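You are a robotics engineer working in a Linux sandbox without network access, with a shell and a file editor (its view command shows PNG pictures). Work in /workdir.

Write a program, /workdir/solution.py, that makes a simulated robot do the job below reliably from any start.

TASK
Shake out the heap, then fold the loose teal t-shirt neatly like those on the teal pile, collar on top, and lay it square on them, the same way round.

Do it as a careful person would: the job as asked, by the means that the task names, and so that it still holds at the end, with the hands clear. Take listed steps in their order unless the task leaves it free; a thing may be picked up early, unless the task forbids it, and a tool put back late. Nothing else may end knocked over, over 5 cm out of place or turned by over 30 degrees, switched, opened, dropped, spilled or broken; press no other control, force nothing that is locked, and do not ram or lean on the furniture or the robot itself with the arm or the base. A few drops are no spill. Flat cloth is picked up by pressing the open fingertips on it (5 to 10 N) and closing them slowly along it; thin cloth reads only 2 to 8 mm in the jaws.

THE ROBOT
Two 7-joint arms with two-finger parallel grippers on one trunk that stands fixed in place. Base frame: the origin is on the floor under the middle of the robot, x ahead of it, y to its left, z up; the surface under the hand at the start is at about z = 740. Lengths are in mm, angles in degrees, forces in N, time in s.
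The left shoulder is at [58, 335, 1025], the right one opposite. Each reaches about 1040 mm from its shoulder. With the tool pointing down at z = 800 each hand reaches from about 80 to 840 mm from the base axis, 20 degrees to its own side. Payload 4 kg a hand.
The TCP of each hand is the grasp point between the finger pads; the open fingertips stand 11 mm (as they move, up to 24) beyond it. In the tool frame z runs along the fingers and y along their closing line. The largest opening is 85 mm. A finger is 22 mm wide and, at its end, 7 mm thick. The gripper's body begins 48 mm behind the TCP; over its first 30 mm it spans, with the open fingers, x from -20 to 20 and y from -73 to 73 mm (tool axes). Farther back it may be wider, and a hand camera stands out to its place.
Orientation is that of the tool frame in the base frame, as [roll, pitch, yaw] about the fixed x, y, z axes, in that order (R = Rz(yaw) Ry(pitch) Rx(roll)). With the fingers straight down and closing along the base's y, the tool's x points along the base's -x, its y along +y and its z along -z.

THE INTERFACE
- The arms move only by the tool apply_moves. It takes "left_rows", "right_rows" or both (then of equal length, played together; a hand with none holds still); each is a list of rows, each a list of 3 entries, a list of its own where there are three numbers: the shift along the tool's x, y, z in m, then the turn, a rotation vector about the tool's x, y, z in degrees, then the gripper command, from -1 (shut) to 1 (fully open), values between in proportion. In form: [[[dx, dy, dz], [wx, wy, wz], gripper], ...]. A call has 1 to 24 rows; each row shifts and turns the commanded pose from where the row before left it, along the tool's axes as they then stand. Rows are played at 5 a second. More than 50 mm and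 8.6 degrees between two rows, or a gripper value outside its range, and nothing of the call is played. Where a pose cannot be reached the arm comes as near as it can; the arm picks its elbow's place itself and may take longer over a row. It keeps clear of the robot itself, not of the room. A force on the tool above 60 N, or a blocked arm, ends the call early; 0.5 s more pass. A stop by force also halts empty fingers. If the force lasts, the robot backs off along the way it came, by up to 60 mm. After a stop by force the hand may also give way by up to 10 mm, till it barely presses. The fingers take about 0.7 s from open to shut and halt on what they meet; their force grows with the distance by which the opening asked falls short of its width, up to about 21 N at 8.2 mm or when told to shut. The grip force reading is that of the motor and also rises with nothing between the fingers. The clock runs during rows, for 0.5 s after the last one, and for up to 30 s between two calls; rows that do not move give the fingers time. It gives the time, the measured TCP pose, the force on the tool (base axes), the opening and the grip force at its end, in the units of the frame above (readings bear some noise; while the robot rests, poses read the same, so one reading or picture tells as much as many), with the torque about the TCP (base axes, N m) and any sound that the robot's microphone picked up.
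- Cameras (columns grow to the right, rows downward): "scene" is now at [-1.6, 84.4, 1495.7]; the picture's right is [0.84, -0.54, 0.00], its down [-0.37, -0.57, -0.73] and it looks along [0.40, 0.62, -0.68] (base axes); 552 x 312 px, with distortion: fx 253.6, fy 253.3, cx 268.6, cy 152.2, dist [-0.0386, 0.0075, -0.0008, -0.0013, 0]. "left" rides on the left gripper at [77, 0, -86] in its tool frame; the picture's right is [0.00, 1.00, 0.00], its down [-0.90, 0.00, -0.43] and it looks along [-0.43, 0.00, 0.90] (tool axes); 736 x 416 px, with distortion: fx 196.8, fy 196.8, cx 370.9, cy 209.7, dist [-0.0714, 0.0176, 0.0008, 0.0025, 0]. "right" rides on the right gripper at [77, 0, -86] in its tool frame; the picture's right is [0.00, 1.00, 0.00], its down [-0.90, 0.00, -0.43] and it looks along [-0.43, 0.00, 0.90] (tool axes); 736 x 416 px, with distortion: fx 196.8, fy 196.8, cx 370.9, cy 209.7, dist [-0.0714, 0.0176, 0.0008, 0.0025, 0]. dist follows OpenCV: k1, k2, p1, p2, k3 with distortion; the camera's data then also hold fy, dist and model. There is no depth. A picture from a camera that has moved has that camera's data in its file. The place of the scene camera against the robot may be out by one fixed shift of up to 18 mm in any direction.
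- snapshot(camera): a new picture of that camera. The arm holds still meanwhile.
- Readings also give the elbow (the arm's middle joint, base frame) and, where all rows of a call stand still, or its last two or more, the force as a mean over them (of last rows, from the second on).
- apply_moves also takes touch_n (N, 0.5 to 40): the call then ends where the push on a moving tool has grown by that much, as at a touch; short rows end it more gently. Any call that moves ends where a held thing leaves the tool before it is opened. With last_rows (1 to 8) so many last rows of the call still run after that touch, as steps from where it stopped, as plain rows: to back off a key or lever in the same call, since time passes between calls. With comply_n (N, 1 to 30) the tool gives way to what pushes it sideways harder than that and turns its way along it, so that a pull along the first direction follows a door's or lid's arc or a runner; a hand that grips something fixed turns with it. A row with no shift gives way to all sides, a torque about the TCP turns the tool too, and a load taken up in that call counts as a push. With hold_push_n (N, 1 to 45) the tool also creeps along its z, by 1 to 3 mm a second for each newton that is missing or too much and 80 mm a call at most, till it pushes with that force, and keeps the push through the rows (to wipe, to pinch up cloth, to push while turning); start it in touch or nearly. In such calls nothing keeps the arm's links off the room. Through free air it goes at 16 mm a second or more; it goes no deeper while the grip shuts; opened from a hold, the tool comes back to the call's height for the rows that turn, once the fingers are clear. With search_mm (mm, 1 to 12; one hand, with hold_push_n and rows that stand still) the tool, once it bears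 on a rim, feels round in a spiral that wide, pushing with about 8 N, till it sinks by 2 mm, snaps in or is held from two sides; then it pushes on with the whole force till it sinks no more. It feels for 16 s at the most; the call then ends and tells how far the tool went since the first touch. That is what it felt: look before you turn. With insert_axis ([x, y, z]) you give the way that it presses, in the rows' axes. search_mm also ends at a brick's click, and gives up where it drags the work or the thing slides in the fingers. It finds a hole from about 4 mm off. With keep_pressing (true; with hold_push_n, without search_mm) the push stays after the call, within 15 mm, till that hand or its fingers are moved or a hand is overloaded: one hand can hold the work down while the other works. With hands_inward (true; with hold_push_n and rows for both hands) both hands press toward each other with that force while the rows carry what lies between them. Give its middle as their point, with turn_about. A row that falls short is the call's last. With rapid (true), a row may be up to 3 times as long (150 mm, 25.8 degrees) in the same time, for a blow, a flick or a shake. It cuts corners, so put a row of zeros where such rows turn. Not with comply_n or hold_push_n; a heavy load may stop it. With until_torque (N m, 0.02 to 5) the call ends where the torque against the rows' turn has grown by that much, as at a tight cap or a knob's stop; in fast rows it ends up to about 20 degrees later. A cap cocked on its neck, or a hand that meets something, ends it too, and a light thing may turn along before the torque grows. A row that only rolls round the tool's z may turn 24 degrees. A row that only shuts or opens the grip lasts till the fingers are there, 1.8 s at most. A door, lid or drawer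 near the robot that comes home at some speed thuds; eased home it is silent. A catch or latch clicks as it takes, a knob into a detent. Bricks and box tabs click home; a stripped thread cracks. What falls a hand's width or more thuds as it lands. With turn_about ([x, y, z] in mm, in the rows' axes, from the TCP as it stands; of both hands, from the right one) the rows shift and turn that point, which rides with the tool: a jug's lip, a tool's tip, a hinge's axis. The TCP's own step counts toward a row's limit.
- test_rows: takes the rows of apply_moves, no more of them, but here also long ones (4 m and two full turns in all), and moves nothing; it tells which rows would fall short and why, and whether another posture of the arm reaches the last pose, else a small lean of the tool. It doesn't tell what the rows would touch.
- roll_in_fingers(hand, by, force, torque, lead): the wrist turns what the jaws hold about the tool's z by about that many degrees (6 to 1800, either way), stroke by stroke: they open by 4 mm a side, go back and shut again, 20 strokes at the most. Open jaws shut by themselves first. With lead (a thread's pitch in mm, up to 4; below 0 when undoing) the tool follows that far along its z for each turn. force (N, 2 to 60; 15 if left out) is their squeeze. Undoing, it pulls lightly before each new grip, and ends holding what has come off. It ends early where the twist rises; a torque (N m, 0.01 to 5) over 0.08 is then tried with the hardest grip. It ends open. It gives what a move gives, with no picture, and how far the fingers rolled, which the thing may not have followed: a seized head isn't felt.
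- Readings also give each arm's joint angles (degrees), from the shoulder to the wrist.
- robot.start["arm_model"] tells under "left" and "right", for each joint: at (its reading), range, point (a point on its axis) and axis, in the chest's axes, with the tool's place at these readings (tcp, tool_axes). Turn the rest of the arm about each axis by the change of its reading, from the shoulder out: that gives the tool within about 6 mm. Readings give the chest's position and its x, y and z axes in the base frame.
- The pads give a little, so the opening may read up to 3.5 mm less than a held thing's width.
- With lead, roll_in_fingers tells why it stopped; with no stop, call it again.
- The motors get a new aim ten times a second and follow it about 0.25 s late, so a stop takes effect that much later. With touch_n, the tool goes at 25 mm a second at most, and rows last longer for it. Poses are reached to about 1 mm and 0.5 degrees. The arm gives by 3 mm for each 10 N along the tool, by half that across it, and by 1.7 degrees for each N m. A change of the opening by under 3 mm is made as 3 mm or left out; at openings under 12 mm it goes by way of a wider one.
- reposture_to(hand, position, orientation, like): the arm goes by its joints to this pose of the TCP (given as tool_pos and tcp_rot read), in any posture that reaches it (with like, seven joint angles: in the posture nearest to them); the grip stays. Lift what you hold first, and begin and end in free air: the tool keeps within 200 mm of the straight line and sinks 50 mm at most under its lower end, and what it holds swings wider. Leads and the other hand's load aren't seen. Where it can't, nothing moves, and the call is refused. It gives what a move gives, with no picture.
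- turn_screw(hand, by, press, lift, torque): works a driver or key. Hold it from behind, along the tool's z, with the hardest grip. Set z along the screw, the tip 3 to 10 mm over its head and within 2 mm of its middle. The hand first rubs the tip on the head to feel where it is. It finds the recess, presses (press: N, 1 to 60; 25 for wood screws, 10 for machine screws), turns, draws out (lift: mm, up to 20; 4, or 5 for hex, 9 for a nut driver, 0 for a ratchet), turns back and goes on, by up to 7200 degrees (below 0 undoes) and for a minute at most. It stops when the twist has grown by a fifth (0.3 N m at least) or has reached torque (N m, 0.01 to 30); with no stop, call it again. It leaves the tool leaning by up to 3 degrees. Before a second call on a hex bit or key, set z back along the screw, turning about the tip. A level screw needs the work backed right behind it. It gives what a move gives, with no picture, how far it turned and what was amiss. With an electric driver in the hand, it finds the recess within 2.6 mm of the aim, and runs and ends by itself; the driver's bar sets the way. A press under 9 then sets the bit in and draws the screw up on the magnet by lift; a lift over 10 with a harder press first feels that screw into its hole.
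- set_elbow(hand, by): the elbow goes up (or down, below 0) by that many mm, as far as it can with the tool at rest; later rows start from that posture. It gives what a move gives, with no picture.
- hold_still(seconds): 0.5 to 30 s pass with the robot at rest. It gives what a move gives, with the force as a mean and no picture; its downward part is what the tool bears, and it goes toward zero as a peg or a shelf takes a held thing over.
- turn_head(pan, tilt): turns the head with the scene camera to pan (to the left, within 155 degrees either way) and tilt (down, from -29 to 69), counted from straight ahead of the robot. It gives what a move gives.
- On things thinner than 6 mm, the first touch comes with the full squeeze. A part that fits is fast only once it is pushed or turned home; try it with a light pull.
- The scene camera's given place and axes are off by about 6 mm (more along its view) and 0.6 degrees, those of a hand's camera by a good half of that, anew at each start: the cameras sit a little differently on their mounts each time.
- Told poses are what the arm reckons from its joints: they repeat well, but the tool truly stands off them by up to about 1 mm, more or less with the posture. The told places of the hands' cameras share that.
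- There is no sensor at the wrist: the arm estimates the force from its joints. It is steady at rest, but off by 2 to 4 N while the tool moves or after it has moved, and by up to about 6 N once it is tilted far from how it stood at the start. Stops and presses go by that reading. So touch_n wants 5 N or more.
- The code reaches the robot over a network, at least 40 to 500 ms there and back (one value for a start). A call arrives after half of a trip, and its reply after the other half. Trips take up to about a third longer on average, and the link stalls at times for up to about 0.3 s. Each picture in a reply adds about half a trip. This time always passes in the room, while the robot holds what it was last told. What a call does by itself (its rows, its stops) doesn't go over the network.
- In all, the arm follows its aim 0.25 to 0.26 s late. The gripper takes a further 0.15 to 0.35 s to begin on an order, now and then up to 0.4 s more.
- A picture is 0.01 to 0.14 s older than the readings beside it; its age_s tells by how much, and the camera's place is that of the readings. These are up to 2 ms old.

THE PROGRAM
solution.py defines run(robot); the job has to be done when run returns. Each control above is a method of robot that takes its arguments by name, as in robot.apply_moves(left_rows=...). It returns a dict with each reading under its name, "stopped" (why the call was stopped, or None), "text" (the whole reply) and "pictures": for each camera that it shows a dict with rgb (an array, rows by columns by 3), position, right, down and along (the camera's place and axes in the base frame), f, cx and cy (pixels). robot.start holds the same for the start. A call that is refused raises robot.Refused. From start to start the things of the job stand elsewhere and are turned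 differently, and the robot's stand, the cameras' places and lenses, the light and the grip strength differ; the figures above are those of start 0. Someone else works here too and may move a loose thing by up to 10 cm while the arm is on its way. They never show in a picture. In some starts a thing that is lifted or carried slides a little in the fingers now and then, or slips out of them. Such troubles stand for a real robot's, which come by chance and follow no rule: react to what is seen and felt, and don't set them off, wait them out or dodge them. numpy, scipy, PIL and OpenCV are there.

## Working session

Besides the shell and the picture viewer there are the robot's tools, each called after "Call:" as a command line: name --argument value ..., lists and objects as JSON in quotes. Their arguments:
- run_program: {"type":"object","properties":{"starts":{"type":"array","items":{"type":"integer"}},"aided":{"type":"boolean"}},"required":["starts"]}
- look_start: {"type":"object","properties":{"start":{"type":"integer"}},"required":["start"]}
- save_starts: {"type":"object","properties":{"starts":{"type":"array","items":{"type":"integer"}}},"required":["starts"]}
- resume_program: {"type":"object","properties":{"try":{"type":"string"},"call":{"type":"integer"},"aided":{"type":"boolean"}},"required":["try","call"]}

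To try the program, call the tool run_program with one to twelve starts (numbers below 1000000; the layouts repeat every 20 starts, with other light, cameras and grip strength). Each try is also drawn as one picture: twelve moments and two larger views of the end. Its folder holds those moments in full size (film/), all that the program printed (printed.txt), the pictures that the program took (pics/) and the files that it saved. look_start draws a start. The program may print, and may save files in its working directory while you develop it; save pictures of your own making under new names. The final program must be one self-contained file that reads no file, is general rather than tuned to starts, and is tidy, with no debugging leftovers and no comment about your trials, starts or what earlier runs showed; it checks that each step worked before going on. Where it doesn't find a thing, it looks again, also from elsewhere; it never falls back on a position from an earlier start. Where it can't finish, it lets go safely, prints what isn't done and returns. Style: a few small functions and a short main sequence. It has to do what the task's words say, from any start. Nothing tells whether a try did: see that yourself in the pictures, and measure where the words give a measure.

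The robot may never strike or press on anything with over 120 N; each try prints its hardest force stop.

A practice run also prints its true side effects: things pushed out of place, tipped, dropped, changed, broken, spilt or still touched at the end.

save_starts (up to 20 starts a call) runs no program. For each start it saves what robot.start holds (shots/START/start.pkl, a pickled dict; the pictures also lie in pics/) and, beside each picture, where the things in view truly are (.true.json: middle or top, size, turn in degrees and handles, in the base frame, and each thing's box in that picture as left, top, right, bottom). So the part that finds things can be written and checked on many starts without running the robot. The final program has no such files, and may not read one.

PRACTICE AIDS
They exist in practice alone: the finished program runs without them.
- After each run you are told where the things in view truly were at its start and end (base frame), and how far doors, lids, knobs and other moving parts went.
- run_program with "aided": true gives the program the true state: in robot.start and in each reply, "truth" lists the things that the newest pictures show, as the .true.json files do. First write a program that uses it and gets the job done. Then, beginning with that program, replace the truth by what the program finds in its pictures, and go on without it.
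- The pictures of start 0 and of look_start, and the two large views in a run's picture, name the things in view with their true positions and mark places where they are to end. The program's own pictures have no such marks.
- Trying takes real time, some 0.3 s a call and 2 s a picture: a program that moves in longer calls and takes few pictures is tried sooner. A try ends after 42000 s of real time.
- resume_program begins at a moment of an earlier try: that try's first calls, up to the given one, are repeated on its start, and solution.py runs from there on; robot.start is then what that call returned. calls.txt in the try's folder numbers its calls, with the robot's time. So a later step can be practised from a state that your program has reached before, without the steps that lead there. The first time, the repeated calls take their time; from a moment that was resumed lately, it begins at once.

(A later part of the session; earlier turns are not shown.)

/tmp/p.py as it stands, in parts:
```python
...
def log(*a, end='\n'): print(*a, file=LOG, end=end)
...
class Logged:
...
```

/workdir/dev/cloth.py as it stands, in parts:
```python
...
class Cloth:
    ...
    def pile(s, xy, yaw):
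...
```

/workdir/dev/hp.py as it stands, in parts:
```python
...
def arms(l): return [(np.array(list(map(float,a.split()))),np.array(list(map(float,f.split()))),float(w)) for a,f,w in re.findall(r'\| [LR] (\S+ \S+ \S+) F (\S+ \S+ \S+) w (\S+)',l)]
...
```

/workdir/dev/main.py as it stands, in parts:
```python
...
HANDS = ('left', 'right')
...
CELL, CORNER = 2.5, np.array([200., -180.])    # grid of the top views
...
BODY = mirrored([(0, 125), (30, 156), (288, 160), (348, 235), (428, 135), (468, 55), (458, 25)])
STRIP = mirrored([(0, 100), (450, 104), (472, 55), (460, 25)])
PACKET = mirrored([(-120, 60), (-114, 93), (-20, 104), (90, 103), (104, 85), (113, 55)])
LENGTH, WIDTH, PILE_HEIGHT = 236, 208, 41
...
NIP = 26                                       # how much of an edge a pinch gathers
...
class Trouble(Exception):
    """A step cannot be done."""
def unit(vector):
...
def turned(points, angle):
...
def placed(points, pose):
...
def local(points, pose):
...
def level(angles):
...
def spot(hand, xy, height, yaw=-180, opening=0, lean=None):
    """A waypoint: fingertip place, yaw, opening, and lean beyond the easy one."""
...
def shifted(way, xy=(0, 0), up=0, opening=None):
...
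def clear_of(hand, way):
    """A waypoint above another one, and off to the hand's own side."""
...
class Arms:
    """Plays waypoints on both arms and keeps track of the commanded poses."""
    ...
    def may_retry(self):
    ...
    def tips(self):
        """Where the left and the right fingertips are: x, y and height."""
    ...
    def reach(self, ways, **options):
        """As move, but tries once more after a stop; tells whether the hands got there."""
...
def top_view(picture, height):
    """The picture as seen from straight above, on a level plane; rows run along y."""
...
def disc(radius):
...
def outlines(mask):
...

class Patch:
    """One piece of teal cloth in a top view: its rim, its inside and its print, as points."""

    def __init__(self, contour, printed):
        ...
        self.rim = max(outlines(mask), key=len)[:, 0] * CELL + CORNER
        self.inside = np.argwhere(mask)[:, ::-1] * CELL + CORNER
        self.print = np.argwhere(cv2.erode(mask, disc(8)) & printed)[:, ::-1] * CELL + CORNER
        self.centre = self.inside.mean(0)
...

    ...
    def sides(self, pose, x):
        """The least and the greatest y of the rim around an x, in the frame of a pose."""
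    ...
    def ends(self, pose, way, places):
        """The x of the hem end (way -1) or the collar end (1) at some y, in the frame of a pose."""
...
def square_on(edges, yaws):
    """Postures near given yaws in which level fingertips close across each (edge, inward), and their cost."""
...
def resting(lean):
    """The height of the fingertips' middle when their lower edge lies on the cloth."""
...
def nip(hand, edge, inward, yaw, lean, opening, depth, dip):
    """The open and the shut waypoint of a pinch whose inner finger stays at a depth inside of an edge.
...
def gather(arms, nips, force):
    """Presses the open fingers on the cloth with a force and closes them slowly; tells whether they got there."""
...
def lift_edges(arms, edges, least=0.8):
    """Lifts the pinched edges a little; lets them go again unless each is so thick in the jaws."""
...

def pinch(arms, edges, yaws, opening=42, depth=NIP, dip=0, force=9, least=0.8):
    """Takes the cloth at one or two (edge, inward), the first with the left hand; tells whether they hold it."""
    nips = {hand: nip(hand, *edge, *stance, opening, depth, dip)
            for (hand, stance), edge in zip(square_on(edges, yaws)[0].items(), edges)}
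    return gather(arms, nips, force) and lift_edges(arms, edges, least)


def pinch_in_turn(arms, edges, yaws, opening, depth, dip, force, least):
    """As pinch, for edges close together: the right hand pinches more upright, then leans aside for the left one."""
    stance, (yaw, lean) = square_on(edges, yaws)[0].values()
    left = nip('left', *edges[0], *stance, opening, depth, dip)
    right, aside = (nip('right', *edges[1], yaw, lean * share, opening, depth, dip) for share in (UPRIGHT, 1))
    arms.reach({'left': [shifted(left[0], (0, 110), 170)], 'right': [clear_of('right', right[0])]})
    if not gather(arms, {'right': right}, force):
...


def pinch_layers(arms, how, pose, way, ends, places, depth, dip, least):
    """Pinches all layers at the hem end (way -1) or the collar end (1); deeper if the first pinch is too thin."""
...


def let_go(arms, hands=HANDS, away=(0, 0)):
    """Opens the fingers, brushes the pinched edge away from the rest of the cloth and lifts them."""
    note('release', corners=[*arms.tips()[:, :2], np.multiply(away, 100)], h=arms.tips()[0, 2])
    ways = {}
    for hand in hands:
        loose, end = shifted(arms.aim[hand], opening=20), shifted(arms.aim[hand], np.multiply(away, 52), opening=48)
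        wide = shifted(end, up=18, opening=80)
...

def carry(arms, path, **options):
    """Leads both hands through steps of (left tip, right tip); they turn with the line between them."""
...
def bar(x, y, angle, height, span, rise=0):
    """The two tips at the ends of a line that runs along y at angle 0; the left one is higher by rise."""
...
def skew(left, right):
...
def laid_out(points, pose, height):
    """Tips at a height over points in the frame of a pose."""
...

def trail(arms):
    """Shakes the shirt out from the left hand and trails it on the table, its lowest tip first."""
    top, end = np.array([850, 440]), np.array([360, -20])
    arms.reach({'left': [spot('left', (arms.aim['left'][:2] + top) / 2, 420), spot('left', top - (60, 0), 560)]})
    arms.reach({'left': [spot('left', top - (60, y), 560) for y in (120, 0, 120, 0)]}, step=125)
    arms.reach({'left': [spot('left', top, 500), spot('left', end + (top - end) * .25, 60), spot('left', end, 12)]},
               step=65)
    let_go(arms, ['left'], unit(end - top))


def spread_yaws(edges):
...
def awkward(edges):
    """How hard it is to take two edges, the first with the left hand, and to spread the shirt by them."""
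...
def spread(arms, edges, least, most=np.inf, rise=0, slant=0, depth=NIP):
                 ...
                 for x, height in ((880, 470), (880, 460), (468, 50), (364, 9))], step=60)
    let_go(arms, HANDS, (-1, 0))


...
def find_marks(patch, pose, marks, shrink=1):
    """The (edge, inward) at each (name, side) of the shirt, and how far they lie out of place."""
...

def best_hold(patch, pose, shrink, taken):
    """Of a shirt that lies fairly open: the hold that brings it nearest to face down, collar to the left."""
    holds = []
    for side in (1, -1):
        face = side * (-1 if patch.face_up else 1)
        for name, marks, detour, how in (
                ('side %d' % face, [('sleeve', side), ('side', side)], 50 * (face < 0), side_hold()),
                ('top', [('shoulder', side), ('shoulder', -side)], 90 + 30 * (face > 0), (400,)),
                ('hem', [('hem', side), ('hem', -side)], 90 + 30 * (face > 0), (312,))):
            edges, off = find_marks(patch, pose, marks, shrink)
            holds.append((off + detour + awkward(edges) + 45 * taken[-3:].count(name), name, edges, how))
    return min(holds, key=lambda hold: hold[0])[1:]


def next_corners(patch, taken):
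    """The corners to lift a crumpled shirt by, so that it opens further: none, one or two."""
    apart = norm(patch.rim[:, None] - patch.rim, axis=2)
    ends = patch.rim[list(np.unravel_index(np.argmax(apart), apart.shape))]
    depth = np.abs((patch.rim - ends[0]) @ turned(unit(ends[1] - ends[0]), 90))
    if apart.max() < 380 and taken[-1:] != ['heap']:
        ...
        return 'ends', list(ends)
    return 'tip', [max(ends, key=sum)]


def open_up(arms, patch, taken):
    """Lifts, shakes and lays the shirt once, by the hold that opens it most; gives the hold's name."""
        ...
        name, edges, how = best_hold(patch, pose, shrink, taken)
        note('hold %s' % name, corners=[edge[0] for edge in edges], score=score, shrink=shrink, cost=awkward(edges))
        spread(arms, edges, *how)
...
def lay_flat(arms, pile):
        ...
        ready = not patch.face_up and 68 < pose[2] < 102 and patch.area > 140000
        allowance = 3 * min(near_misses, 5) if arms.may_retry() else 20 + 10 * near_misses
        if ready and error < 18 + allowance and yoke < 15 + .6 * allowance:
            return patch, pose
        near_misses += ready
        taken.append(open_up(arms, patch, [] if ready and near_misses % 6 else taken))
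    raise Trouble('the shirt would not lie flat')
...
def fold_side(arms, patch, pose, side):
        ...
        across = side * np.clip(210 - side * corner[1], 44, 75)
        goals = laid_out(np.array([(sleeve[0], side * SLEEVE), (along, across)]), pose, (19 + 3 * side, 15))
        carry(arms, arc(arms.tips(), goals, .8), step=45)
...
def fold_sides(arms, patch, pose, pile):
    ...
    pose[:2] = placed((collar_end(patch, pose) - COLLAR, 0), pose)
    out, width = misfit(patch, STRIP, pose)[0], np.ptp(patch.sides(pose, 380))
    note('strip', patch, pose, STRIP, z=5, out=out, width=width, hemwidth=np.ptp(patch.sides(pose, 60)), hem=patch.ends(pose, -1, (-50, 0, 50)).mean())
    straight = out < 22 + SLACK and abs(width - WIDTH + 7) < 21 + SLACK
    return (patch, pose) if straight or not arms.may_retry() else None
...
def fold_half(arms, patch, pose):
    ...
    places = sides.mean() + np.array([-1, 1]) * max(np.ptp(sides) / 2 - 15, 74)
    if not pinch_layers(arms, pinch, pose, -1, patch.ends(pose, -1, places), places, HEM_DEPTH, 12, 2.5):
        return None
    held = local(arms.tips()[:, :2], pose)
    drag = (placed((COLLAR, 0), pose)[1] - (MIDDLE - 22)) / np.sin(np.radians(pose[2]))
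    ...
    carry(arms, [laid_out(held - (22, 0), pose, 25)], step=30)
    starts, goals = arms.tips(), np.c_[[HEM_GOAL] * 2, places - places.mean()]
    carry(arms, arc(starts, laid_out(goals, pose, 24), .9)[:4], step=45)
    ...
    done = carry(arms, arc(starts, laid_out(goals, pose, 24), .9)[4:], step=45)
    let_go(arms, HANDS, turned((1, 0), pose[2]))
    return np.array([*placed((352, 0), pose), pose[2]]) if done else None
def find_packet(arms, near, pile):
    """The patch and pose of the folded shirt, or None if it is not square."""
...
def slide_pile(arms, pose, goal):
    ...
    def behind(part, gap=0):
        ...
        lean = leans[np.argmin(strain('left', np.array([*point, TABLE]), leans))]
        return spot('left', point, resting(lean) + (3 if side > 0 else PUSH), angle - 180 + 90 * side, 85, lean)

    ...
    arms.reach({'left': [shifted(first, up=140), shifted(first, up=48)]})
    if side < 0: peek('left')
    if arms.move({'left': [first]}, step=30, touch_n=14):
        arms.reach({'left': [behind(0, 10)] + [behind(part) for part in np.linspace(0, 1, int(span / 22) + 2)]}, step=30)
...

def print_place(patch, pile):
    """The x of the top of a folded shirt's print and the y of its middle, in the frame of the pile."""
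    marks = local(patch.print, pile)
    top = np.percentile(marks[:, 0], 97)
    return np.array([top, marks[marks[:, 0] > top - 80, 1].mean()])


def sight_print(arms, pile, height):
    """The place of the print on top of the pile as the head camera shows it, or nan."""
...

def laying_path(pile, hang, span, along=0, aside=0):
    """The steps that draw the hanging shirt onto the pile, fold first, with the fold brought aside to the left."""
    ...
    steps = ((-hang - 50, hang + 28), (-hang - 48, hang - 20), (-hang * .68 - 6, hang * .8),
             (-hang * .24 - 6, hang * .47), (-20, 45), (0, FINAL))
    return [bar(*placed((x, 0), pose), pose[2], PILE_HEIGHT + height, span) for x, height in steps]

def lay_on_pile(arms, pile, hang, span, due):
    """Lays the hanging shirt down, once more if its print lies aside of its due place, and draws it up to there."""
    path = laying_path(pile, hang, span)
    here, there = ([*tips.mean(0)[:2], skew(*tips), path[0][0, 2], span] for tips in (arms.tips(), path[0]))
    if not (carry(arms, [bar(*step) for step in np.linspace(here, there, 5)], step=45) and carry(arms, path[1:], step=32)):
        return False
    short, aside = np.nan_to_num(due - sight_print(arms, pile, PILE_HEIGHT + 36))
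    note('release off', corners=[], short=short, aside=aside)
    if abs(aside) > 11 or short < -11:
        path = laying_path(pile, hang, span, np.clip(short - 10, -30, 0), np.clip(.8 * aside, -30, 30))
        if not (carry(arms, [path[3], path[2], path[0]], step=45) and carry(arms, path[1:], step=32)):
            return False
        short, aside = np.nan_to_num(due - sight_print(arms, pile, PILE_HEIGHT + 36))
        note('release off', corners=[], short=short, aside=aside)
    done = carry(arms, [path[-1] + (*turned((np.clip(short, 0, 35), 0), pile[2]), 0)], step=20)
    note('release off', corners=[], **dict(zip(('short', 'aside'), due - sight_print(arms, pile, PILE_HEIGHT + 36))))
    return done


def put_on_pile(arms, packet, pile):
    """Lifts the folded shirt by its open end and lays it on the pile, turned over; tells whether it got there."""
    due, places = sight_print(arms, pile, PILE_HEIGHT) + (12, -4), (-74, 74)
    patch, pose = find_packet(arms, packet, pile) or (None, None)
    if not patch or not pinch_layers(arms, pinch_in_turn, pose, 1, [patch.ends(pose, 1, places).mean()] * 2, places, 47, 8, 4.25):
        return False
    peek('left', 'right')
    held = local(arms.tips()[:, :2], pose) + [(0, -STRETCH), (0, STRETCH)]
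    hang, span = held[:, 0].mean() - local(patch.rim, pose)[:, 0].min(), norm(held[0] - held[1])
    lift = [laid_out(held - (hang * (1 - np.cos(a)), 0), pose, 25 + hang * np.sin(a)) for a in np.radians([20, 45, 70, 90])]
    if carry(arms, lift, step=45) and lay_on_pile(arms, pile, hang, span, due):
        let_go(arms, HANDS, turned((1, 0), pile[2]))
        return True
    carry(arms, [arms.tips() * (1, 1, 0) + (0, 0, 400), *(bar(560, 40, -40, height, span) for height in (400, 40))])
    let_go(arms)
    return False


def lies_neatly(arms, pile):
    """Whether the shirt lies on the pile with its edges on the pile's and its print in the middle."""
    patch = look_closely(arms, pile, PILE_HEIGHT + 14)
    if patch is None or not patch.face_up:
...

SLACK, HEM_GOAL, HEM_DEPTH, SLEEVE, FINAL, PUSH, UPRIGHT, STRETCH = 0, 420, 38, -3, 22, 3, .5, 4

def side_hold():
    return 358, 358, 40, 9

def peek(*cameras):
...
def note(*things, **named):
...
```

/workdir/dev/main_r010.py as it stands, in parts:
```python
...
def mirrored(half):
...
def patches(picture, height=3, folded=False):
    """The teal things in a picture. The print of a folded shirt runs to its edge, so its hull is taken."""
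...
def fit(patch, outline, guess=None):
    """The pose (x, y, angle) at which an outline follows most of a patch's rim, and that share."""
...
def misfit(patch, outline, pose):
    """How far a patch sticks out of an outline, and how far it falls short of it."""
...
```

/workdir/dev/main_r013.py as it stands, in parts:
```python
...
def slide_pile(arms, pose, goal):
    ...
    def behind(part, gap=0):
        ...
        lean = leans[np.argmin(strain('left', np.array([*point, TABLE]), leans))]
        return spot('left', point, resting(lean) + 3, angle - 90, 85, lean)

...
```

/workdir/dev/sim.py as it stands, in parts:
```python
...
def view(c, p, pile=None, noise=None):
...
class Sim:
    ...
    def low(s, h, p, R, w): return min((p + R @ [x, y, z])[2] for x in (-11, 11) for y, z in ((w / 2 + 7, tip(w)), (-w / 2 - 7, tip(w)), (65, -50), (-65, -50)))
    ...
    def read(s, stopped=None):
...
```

View /tmp/a.jpg

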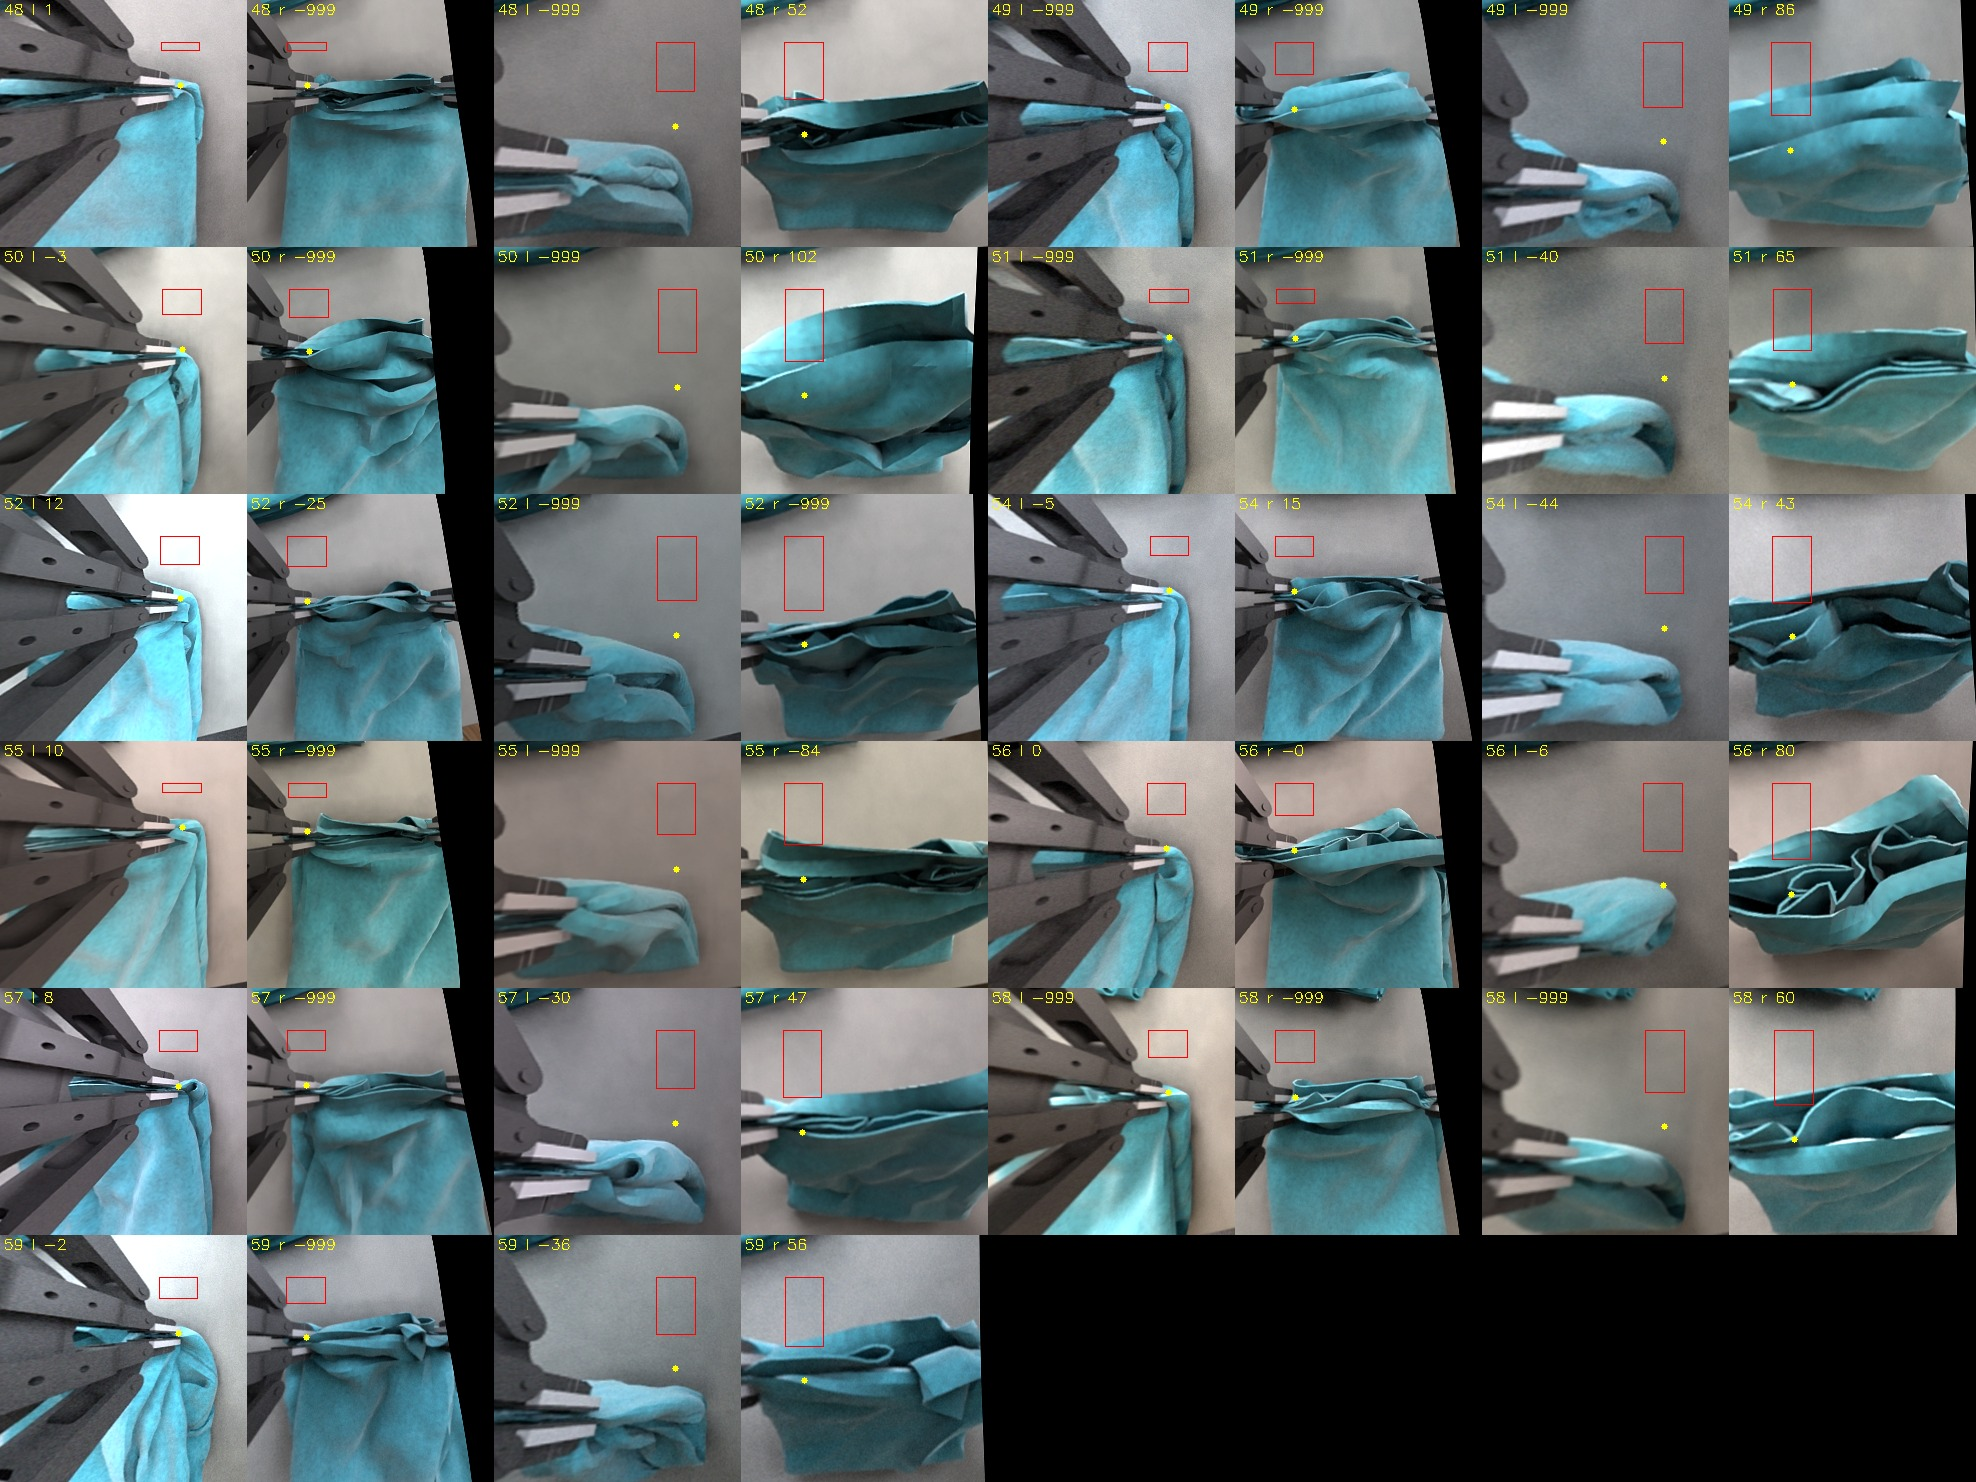

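```bash
cd /workdir/dev; cat > /tmp/w2.py <<'E'
import sys,glob,cv2,numpy as np
sys.path.insert(0,'/workdir/dev'); import tv
m=tv.m; R=[]
for run,s,j in [('015',48,3),('015',49,3),('015',52,3),('015',55,3),('015',58,3),('016',66,1),('016',68,1),('016',62,1)]:
    last=[e for e in tv.lays(run,s) if e[1]=='packet'][-1][2]; F=sorted(glob.glob(f'/workdir/runs/{run}_start{s}/pics/*.png')); f=F[F.index(last)+j]
    p=tv.load(f); view=m.top_view(p,3).astype(np.float32); grey=np.median(view[view.min(2)>30],axis=0)
    r,g,b=cv2.split(cv2.GaussianBlur(view*(grey.mean()/grey),(0,0),.8)); c=(g+b)/2; sat=(c-r-4)/np.maximum(c,1)
    im=view.astype(np.uint8).copy(); o=im.copy(); o[sat>.15]=255,255,0; o[sat>.26]=255,0,0; print(f[-24:],grey)
    R.append(np.vstack([im[:260,:300],o[:260,:300]]))
cv2.imwrite('/tmp/a.jpg',np.vstack([np.hstack(R[:4]),np.hstack(R[4:])])[...,::-1])
E
python /tmp/w2.py
```

```text
tart48/pics/175_left.png [102. 113. 113.]
tart49/pics/185_left.png [70. 84. 87.]
tart52/pics/171_left.png [117. 147. 152.]
tart55/pics/148_left.png [142. 157. 151.]
tart58/pics/222_left.png [75. 76. 71.]
tart66/pics/158_left.png [64. 68. 70.]
tart68/pics/181_left.png [72. 73. 75.]
tart62/pics/147_left.png [60. 65. 68.]
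```

View /tmp/a.jpg

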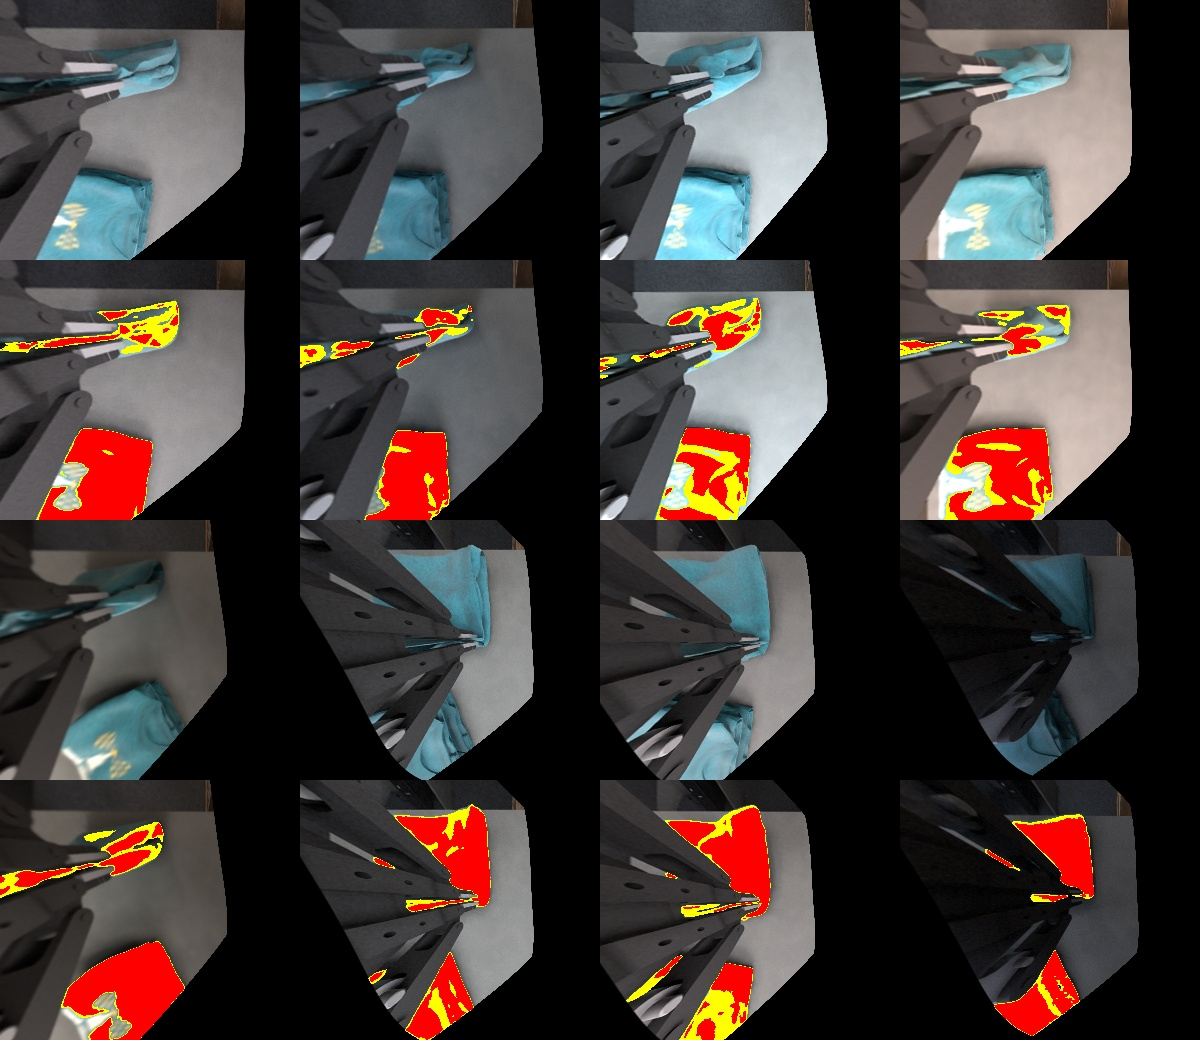

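```bash
cd /workdir/dev; grep -n -A8 "^def look(" main_r010.py; for d in ../runs/01[456]_start*; do grep -m1 "## pile" $d/log.txt | cut -d' ' -f3-5; done | sort -k2 -n | head -6 | tr '\n' ';'; cat > /tmp/t4.py <<'E'
import sys,numpy as np
sys.path.insert(0,'/workdir/dev'); import tv
m=tv.m
for a in '013:24.7 014:44.7 013:27.8 014:46.7 013:35.9 015:56.9 014:42.8 016:66.7 016:60.7 016:70.9 016:62.7 016:71.13 016:63.6 012:21.12 012:23.14 013:35.17 014:40.11 014:44.13 015:57.12 015:53.9 015:53.10 016:65.14 016:70.15 016:71.12'.split():
    run,r=a.split(':'); s,n=r.split('.'); e=[x for x in tv.lays(run,s) if x[0]==int(n)][0]; P=max(m.patches(tv.load(e[2]),3,most=520),key=lambda q:q.area)
    pose,score,k=max(((*m.fit(P,m.SHIRT*(k,1)),k) for k in (1,.9,.8)),key=lambda f:f[1])
    print(a,'k',k,'ang %.0f sc %.2f area %.0f'%(pose[2],score,P.area/1000),'short %.0f'%m.misfit(P,m.mirrored([(0,174),(220,174)]),pose)[1],end=' | ')
E
python /tmp/t4.py
```

```text
276:def look(arms, over=(480, 230), height=500):
277-    """Takes the hands out of the way and a picture from above with the left one."""
278-    ends = {'left': spot('left', over, height, -180, 85), 'right': spot('right', (520, -130), 230, -180, 85)}
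279-    arms.reach({hand: [end] for hand, end in ends.items()})
280-    return arms.robot.snapshot(camera='left')['pictures']['left']
281-
282-
283-def pile_pose(patch):
284-    """The pose of a folded shirt, its angle toward the collar; the print lies by the fold."""
464 713 -2;512 714 32;463 720 -3;464 722 -4;476 726 20;476 726 21;013:24.7 k 1 ang -178 sc 0.53 area 140 short 12 | 014:44.7 k 1 ang -180 sc 0.61 area 154 short 10 | 013:27.8 k 1 ang 178 sc 0.58 area 149 short 12 | 014:46.7 k 1 ang 178 sc 0.49 area 142 short 15 | 013:35.9 k 1 ang 178 sc 0.58 area 148 short 12 | 015:56.9 k 1 ang 178 sc 0.59 area 154 short 20 | 014:42.8 k 1 ang -180 sc 0.69 area 168 short 6 | 016:66.7 k 1 ang -178 sc 0.81 area 177 short 4 | 016:60.7 k 1 ang -178 sc 0.61 area 162 short 10 | 016:70.9 k 1 ang -178 sc 0.60 area 156 short 10 | 016:62.7 k 1 ang -179 sc 0.67 area 165 short 8 | 016:71.13 k 1 ang -180 sc 0.55 area 148 short 8 | 016:63.6 k 1 ang 174 sc 0.59 area 147 short 11 | 012:21.12 k 1 ang 0 sc 0.71 area 171 short 6 | 012:23.14 k 1 ang 1 sc 0.62 area 156 short 11 | 013:35.17 k 1 ang 2 sc 0.54 area 158 short 16 | 014:40.11 k 1 ang 1 sc 0.51 area 153 short 18 | 014:44.13 k 1 ang 2 sc 0.49 area 154 short 23 | 015:57.12 k 1 ang 1 sc 0.45 area 145 short 35 | 015:53.9 k 0.8 ang -166 sc 0.38 area 111 short 43 | 015:53.10 k 0.9 ang 176 sc 0.43 area 108 short 32 | 016:65.14 k 0.9 ang -153 sc 0.38 area 123 short 49 | 016:70.15 k 1 ang 0 sc 0.55 area 157 short 10 | 016:71.12 k 1 ang 2 sc 0.49 area 153 short 26 | 
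```

```bash
cd /workdir/dev; cat > /tmp/ed.py <<'E'
import re
s=open('main.py').read()
def sub(a,b,n=1):
    global s
    assert s.count(a)==n,(s.count(a),a); s=s.replace(a,b)
def func(name,new):
    global s
    mt=re.search(r'^def %s\(.*?\n(?=\n\n)'%name,s,re.S|re.M); assert mt,name
    s=s[:mt.start()]+new.lstrip('\n')+s[mt.end():] if new else s[:mt.start()]+s[mt.end()+2:]
sub("STRIP = mirrored(","TRUNK = mirrored([(0, 174), (220, 174)])\nSTRIP = mirrored(")
func('patches','''
def colours(picture, height):
    """The masks of what is teal and of what is light in the top view of a picture."""
    view = top_view(picture, height).astype(np.float32)
    grey = np.median(view[view.min(2) > 30], axis=0)
    red, green, blue = cv2.split(cv2.GaussianBlur(view * (grey.mean() / grey), (0, 0), 0.8))
    cyan = (green + blue) / 2
    teal = cv2.morphologyEx(np.uint8(cyan - red > 0.26 * cyan + 4), cv2.MORPH_OPEN, disc(3))
    return teal, (teal == 0) & (red > (1.7 * np.median(red[teal > 0]) if teal.any() else 255))


def patches(picture, height=3, folded=False, least=-np.inf, most=np.inf):
    """The teal things between two y. The print of a folded shirt runs to its edge, so its hull is taken."""
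    teal, printed = colours(picture, height)
    y = np.arange(len(teal)) * CELL + CORNER[1]
    teal[(y < least) | (y > most)] = 0
    found = [c for c in outlines(cv2.morphologyEx(teal, cv2.MORPH_CLOSE, disc(8))) if cv2.contourArea(c) * CELL ** 2 > 9000]
    return [Patch(cv2.convexHull(c) if folded else c, printed) for c in found]
''')
sub("class Patch:",'''def points_of(mask):
    return np.argwhere(mask)[:, ::-1] * CELL + CORNER


class Patch:''')
sub("self.inside = np.argwhere(mask)[:, ::-1] * CELL + CORNER","self.inside = points_of(mask)")
sub("self.print = np.argwhere(cv2.erode(mask, disc(8)) & printed)[:, ::-1] * CELL + CORNER","self.print = points_of(cv2.erode(mask, disc(8)) & printed)")
func('pinch','''
def pinch(arms, edges, yaws, opening=42, depth=NIP, dip=0, force=9, least=0.8):
    """Takes the cloth at one or two (edge, inward), the first with the left hand; tells whether they hold it.

    A pinch that comes out too thin is made once more, deeper and harder."""
    stances = square_on(edges, yaws)[0]
    for deeper, thickness in ((0, least), (13, 0.8)):
        nips = {hand: nip(hand, *edge, *stances[hand], opening + deeper, depth + deeper, dip)
                for hand, edge in zip(HANDS, edges)}
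        if gather(arms, nips, force + deeper / 4) and lift_edges(arms, edges, thickness):
            return True
    return False
''')
func('pinch_in_turn','''
def pinch_in_turn(arms, edges, depth, least):
    """Scoops up all layers at two edges that lie close together; tells whether the hands hold them.

    The right hand pinches upright and then leans aside. That draws the edge in, so the left one pinches deeper."""
    stance, (yaw, lean) = square_on(edges, (-180, -180))[0].values()
    left = nip('left', *edges[0], *stance, depth + 32, depth + 10, 8)
    right, aside = (nip('right', *edges[1], yaw, lean * share, depth + 22, depth, 8) for share in (.35, 1))
    arms.reach({'left': [shifted(left[0], (0, 110), 170)], 'right': [clear_of('right', right[0])]})
    if not gather(arms, {'right': right}, 20):
        return False
    arms.reach({'right': [shifted(arms.aim['right'], up=8), aside[1]]}, step=25)
    peek('left')
    gather(arms, {'left': left}, 20)
    return lift_edges(arms, edges, least)
''')
func('pinch_layers','')
sub('''    for hand in hands:
        loose, end = shifted(arms.aim[hand], opening=20), shifted(arms.aim[hand], np.multiply(away, 52), opening=48)''','''    for hand, stroke in zip(hands, np.broadcast_to(away, (2, 2)) * 52):
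        loose, end = shifted(arms.aim[hand], opening=20), shifted(arms.aim[hand], stroke, opening=48)''')
sub("np.multiply(away, 100)], h","np.multiply(away, 100).ravel()], h")
func('trail','''
def trail(arms):
    """Shakes the shirt out from the left hand and trails it on the table, its lowest tip first."""
    top, end = np.array([830, 0]), np.array([355, 460])
    arms.reach({'left': [spot('left', (arms.aim['left'][:2] + top) / 2, 420), spot('left', top - (60, 0), 560)]})
    arms.reach({'left': [spot('left', top + (-60, y), 560) for y in (120, 0, 120, 0)]}, step=125)
    arms.reach({'left': [spot('left', top, 500), spot('left', end + (top - end) * .25, 60), spot('left', end, 12)]},
               step=65)
    let_go(arms, ['left'], unit(end - top))
''')
sub("return 'tip', [max(ends, key=sum)]","return 'tip', [max(ends, key=lambda end: end[0] - end[1])]")
sub("    let_go(arms, HANDS, (-1, 0))\n","""    across, along = turned([inward for _, inward in edges], -low[2]).T
    let_go(arms, HANDS, turned(-unit(np.c_[np.abs(across), along * (span < 470)]), slant))
""")
func('best_hold','''
def best_hold(patch, pose, shrink, taken):
    """Of a shirt that lies fairly open: the hold that brings it nearest to face down, collar to the left.

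    Hanging by its top or its hem pulls the pleats out; only then is it laid by its side."""
    smooth = taken[-1:] in (['top'], ['hem']) and misfit(patch, TRUNK, pose)[1] < 30
    holds = []
    for side in (1, -1):
        right_way = (side > 0) != patch.face_up
        for name, marks, detour, how in (
                ('side', [('sleeve', side), ('side', side)], 200 * (not right_way) + (-100 if smooth else 200), side_hold()),
                ('top', [('shoulder', side), ('shoulder', -side)], 40 + 150 * right_way, (400,)),
                ('top', [('shoulder', side), ('sleeve', -side)], 55 + 150 * right_way + luck(0), (455,)),
                ('hem', [('hem', side), ('hem', -side)], 80 + 60 * right_way + luck(1), (300,)),
                ('hem', [('side', side), ('side', -side)], 80 + 60 * right_way + luck(2), (335,))):
            edges, off = find_marks(patch, pose, marks, shrink)
            holds.append((off + detour + awkward(edges) + 80 * taken[-3:].count(name) * (name != 'side'), name, edges, how))
    return min(holds, key=lambda hold: hold[0])[1:]
''')
sub("note('hold %s' % name, corners=[edge[0] for edge in edges], score","note('hold %s %d' % (name, how[0]), corners=[edge[0] for edge in edges], score")
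sub("allowance = 3 * min(near_misses, 5) if arms.may_retry() else 20 + 10 * near_misses","allowance = 5 * min(near_misses, 3) if arms.may_retry() else 15 + 10 * near_misses")
sub("error < 18 + allowance and yoke < 15 + .6 * allowance","error < 23 + allowance and yoke < 18 + .8 * allowance")
sub("open_up(arms, patch, [] if ready and near_misses % 6 else taken)","open_up(arms, patch, taken)")
sub("""    out, width = misfit(patch, STRIP, pose)[0], np.ptp(patch.sides(pose, 380))
""","""    out, (at_hem, width) = misfit(patch, STRIP, pose)[0], (np.ptp(patch.sides(pose, x)) for x in (60, 380))
""")
sub("hemwidth=np.ptp(patch.sides(pose, 60))","hemwidth=at_hem")
sub("straight = out < 22 + SLACK and abs(width - WIDTH + 7) < 21 + SLACK","straight = out < 22 + SLACK and abs(width - WIDTH + 7) < 21 + SLACK and at_hem > WIDTH - 38 - SLACK")
sub("""    if not pinch_layers(arms, pinch, pose, -1, patch.ends(pose, -1, places), places, HEM_DEPTH, 12, 2.5):
        return None
""","""    hem = patch.ends(pose, -1, places)
    edges = [(edge, level(pose[2])) for edge in placed(np.c_[hem, places], pose)]
    if not pinch(arms, edges, (-180, -180), 60, 38, 12, 19, 2.5):
        return None
""")
sub("np.c_[[HEM_GOAL] * 2, places - places.mean()]","np.c_[HEM_GOAL - (held[:, 0] - hem), places - places.mean()]")
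func('print_place','''
def print_place(patch, pile):
    """The x of the top of a folded shirt's print and the y of its middle, in the frame of the pile."""
    marks = local(patch.print, pile)
    marks = marks[np.abs(marks[:, 1] - np.median(marks[:, 1])) < 55]
    top = np.percentile(marks[:, 0], 96)
    return np.array([top, marks[marks[:, 0] > top - 80, 1].mean()])
''')
sub("def laying_path(pile, hang, span, along=0, aside=0):","def laying_path(pile, hang, span, along, aside):")
func('lay_on_pile','''
def lay_on_pile(arms, pile, hang, span, due):
    """Lays the hanging shirt down, anew while its print lies aside of its due place, and draws it up to there."""
    shift = np.array([0, -12])
    path = laying_path(pile, hang, span, *shift)
    here, there = ([*tips.mean(0)[:2], skew(*tips), path[0][0, 2], span] for tips in (arms.tips(), path[0]))
    approach = [bar(*step) for step in np.linspace(here, there, 5)]
    for _ in range(3):
        if not (carry(arms, approach, step=45) and carry(arms, path[1:], step=32)):
            return False
        short, aside = due - sight_print(arms, pile, PILE_HEIGHT + 36)
        note('release off', corners=[], short=short, aside=aside)
        if not np.hypot(short, aside) < 65:
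            return False
        if abs(aside) < 8 and -8 < short < 36:
            break
        shift = np.clip(shift + (short - 15, aside), -40, 40)
        path = laying_path(pile, hang, span, *shift)
        approach = [path[3], path[2], path[0]]
    return carry(arms, [arms.tips() + (*turned((np.clip(short, 0, 36), 0), pile[2]), 0)], step=20)


def shoulder_dropped(arms, pose):
    """Whether the left camera shows cloth beyond the fingers, which have begun to lift the open end."""
    x, y = local(points_of(colours(arms.robot.snapshot(camera='left')['pictures']['left'], 5)[0]), pose).T
    beyond = (x > local(arms.tips()[0, :2], pose)[0] + 20) & (x < LENGTH / 2 + 15) & (-WIDTH / 2 < y) & (y < -30)
    note('release dropped', corners=[], area=beyond.sum() * CELL ** 2)
    return beyond.sum() * CELL ** 2 > 500


def take_open_end(arms, near, pile):
    """Takes the folded shirt by its open end; gives the steps that lift it till it hangs, and how long, or None."""
    places = (-66, 76)
    for depth, least in ((OPEN_DEPTH, 4.25), (53, 0.8), (53, 0.8)):
        packet = find_packet(arms, near, pile)
        if packet is None:
            break
        patch, pose = packet
        edges = [(placed((patch.ends(pose, 1, (-74, 74)).mean(), y), pose), -level(pose[2])) for y in places]
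        if pinch_in_turn(arms, edges, depth, least):
            peek('left', 'right')
            held = local(arms.tips()[:, :2], pose) + [(0, -8), (0, 3)]
            hang = held[:, 0].mean() - local(patch.rim, pose)[:, 0].min()
            lift = [laid_out(held - (hang * (1 - np.cos(a)), 0), pose, 25 + hang * np.sin(a))
                    for a in np.radians([25, 45, 70, 90])]
            if carry(arms, lift[:1], step=45) and not shoulder_dropped(arms, pose):
                return lift[1:], hang
            carry(arms, [laid_out(held, pose, 18)], step=30)
            let_go(arms, HANDS, level(pose[2]))
    return None
''')
func('put_on_pile','''
def put_on_pile(arms, near, pile):
    """Lifts the folded shirt by its open end and lays it on the pile, turned over; tells whether it got there."""
    due = sight_print(arms, pile, PILE_HEIGHT) + (12, -5)
    taken = take_open_end(arms, near, pile)
    if taken is None:
        return False
    lift, hang = taken
    span = norm(lift[0][0] - lift[0][1])
    if carry(arms, lift, step=45) and lay_on_pile(arms, pile, hang, span, due):
        peek('scene')
        let_go(arms, HANDS, level(pile[2]))
        return True
    carry(arms, [arms.tips() * (1, 1, 0) + (0, 0, 400), *(bar(560, 40, -40, height, span) for height in (400, 40))])
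    let_go(arms)
    return False
''')
sub("let_go(arms, HANDS, turned((1, 0), pose[2]))","let_go(arms, HANDS, level(pose[2]))")
sub("(-20, 45), (0, FINAL))","(-20, 45), (0, 22))")
sub("resting(lean) + (3 if side > 0 else PUSH)","resting(lean) + 3")
sub("    if side < 0: peek('left')\n","")
sub("(sleeve[0], side * SLEEVE)","(sleeve[0], -3 * side)")
sub("SLACK, HEM_GOAL, HEM_DEPTH, SLEEVE, FINAL, PUSH, UPRIGHT, STRETCH = 0, 420, 38, -3, 22, 3, .5, 4","SLACK, HEM_GOAL, OPEN_DEPTH = 0, 457, 48\n\n\ndef luck(i):\n    return 0")
sub("return 358, 358, 40, 9","return 350, 360, 40, 9")
open('main.py','w').write(s)
E
cp main_r016.py main.py; python /tmp/ed.py && cat > x1.py <<'E'


real_run = run
def run(robot):
    global LAST_RETRY, LAST_LAY, lay_flat, HEM_GOAL, OPEN_DEPTH, luck, open_up, side_hold
    if os.environ.get('LAYERS'): HEM_GOAL = 467
    OPEN_DEPTH = [47, 52][START % 2]
    LAST_RETRY, LAST_LAY = 0, float(os.environ.get('T', 350))
    Arms.may_retry = lambda s: SEEN['phase'] == 'lay' and s.state['time'] < LAST_LAY - 55
    log('VARIANT', OPEN_DEPTH)
    rng = np.random.default_rng(START); plain_open = open_up
    def open_up(*a):
        SEEN['luck'] = rng.uniform(-1, 1, 3) * (45, 15, 25); return plain_open(*a)
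    luck = lambda i: SEEN['luck'][i]
    plain = lay_flat
    def lay_flat(*a):
        if SEEN.get('phase') == 'fold' and r.t > 270: raise Trouble('no time for another attempt')
        SEEN['phase'] = 'lay'
        found = plain(*a); SEEN['phase'] = 'fold'; log('FLAT', SEEN['n']); return found
    r = SEEN['robot'] = Logged(robot)
    try: real_run(r)
    except Exception:
        import traceback; log(traceback.format_exc())
E
python sg.py 016:{60,62,63,66,68,69} 015:{48,49,50,51,52,54,55,56,57,58,59} ; python sp.py 016 60 62 63 68 69;  python sp.py 015 48 49 50 51 52 54 55 56 57 58 59; cat r.sh
```

```text
60  -18    6 low -113 rim -126 |  -26   11 low -121 rim -137 |   -8   10 low -116 rim -136 => final 2.85 10.61 neck [ 60. -10.] [106.  -6.]
62  -13    8 low -109 rim -122 |  -11    6 low -113 rim -130 |   56  -21 low -142 rim -160 |   57  -20 low -142 rim -160 => final -34.44 10.32 neck [ 25. -10.] [ 64. -11.]
63   -9    2 low -105 rim -118 |  -14    4 low -117 rim -132 |    1    3 low -115 rim -134 => final -4.56 14.34 neck [ 63. -20.] [104. -14.]
68  -31    4 low -129 rim -141 | -114  -52 low -142 rim -157 | -119  -27 low -148 rim -158 |  -86  -20 low -148 rim -158 => final 130.15 -2.55 neck [ 72. -60.] [ 86. -59.]
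69  -23    4 low -118 rim -130 |  -28    5 low -133 rim -145 |  -13    4 low -132 rim -144 => final 1.44 8.57 neck [ 67. -14.] [101. -12.]
48  -10   -9 low -108 rim -120 |    5  -26 low -125 rim -139 |   10  -13 low -125 rim -139 => final 0.66 2.64 neck [ 76. -20.] [119. -15.]
49  -17   -4 low -115 rim -126 |   26  -16 low -130 rim -143 |   18   -7 low -131 rim -143 => final 17.91 -14.99 neck [ 35. -29.] [118. -15.]
50  -13    4 low -113 rim -125 |   22  -10 low -130 rim -142 |   24   -3 low -130 rim -142 => final 20.84 0.94 neck [ 41. -24.] [115. -12.]
51  -32    9 low -130 rim -139 |   -1    5 low -145 rim -155 => final 21.72 -2.67 neck [ 65. -17.] [134.  -2.]
52  -20   -5 low -119 rim -131 |  -13    1 low -129 rim -149 => final -17.19 9.09 neck [ 66. -20.] [89. -7.]
54   -0    7 low -103 rim -116 |   30    6 low -126 rim -140 => final 17.44 7.14 neck [ 61. -15.] [109.   5.]
55  -11   19 low -108 rim -119 |    7   13 low -123 rim -137 => final 3.32 7.08 neck [81.  3.] [125.  10.]
56  -16    2 low -112 rim -123 |   10   -9 low -128 rim -140 => final 22.31 -0.77 neck [ 51. -36.] [128. -12.]
57  -24    8 low -122 rim -132 |   10    9 low -140 rim -150 => final 15.53 11.33 neck [ 67. -11.] [122.   1.]
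58   -6  -17 low -101 rim -115 |   -1  -11 low -112 rim -127 => final -2.28 15.96 neck [42. -4.] [100.   1.]
59  -29    2 low -126 rim -138 |  -18    4 low -141 rim -154 => final 0.11 7.98 neck [ 53. -12.] [100.  -7.]
# r.sh N.. : local runs, two at a time
cd /workdir/dev; for n in "$@"; do rm -rf /tmp/sim/start$n; done
printf '%s\n' "$@" | xargs -P 2 -I{} sh -c 'python sim.py /tmp/p.py {} > /tmp/o{}.txt 2>&1'
for n in "$@"; do tail -n ${T:-6} /tmp/o$n.txt | cut -c1-130; done; python strip.py /tmp/sim/start%s "$@"
```

```bash
cd /workdir/dev; python - <<'E'
s=open('main.py').read()
a="""        self.print = points_of(cv2.erode(mask, disc(8)) & printed)
"""
b="""        self.print = points_of(main_cluster(cv2.erode(mask, disc(8)) & printed))
"""
assert a in s; s=s.replace(a,b)
s=s.replace('''class Patch:''','''def main_cluster(mask):
    """The largest group of marks that lie close together."""
    labels = cv2.connectedComponents(cv2.dilate(mask, disc(10)))[1] * mask
    return labels == np.argmax(np.bincount(labels.ravel(), minlength=2)[1:]) + 1


class Patch:''')
s=s.replace("    marks = marks[np.abs(marks[:, 1] - np.median(marks[:, 1])) < 55]\n    top = np.percentile(marks[:, 0], 96)","    top = np.percentile(marks[:, 0], 97)")
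open('main.py','w').write(s)
E
python sp.py 016 60 62 63 68 69;  python sp.py 015 48 49 50 51 52 54 55 56 57 58 59;  python sg.py 016:{60,62,63,66,68,69} 015:{48,49,50,51,52,54,55,56,57,58,59}
```

```text
60  -17    6 low -113 rim -126 |  -25   13 low -121 rim -137 |   -7   13 low -116 rim -136 => final 2.85 10.61 neck [ 60. -10.] [106.  -6.]
62  -11    8 low -109 rim -122 |  -10    8 low -113 rim -130 |  -42   12 low -142 rim -160 |  -42   13 low -142 rim -160 => final -34.44 10.32 neck [ 25. -10.] [ 64. -11.]
63   -7    2 low -105 rim -118 |  -12    4 low -117 rim -132 |    2    3 low -115 rim -134 => final -4.56 14.34 neck [ 63. -20.] [104. -14.]
68  -29    4 low -129 rim -141 | -113  -52 low -142 rim -157 | -118  -27 low -148 rim -158 |  -84  -16 low -148 rim -158 => final 130.15 -2.55 neck [ 72. -60.] [ 86. -59.]
69  -22    4 low -118 rim -130 |  -28    6 low -133 rim -145 |  -11    4 low -132 rim -144 => final 1.44 8.57 neck [ 67. -14.] [101. -12.]
48   -9   -9 low -108 rim -120 |    7  -29 low -102 rim -139 |    9  -15 low -120 rim -139 => final 0.66 2.64 neck [ 76. -20.] [119. -15.]
49  -16   -4 low -115 rim -126 |   26  -17 low -130 rim -143 |   20   -5 low  -74 rim -143 => final 17.91 -14.99 neck [ 35. -29.] [118. -15.]
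50  -12    4 low -113 rim -125 |   25  -10 low  -89 rim -142 |   27   -2 low  -87 rim -142 => final 20.84 0.94 neck [ 41. -24.] [115. -12.]
51  -30    9 low -130 rim -139 |    0    5 low -145 rim -155 => final 21.72 -2.67 neck [ 65. -17.] [134.  -2.]
52  -18   -5 low -119 rim -131 |  -12    1 low -129 rim -149 => final -17.19 9.09 neck [ 66. -20.] [89. -7.]
54    1    7 low -103 rim -116 |   32    7 low -126 rim -140 => final 17.44 7.14 neck [ 61. -15.] [109.   5.]
55  -10   19 low -108 rim -119 |    8   13 low -101 rim -137 => final 3.32 7.08 neck [81.  3.] [125.  10.]
56  -14    2 low -112 rim -123 |   10   -4 low -128 rim -140 => final 22.31 -0.77 neck [ 51. -36.] [128. -12.]
57  -22    8 low -122 rim -132 |    8    7 low -140 rim -150 => final 15.53 11.33 neck [ 67. -11.] [122.   1.]
58   -4  -17 low -101 rim -115 |   -0  -11 low -112 rim -127 => final -2.28 15.96 neck [42. -4.] [100.   1.]
59  -27    3 low -126 rim -138 |  -17    3 low -141 rim -154 => final 0.11 7.98 neck [ 53. -12.] [100.  -7.]
```

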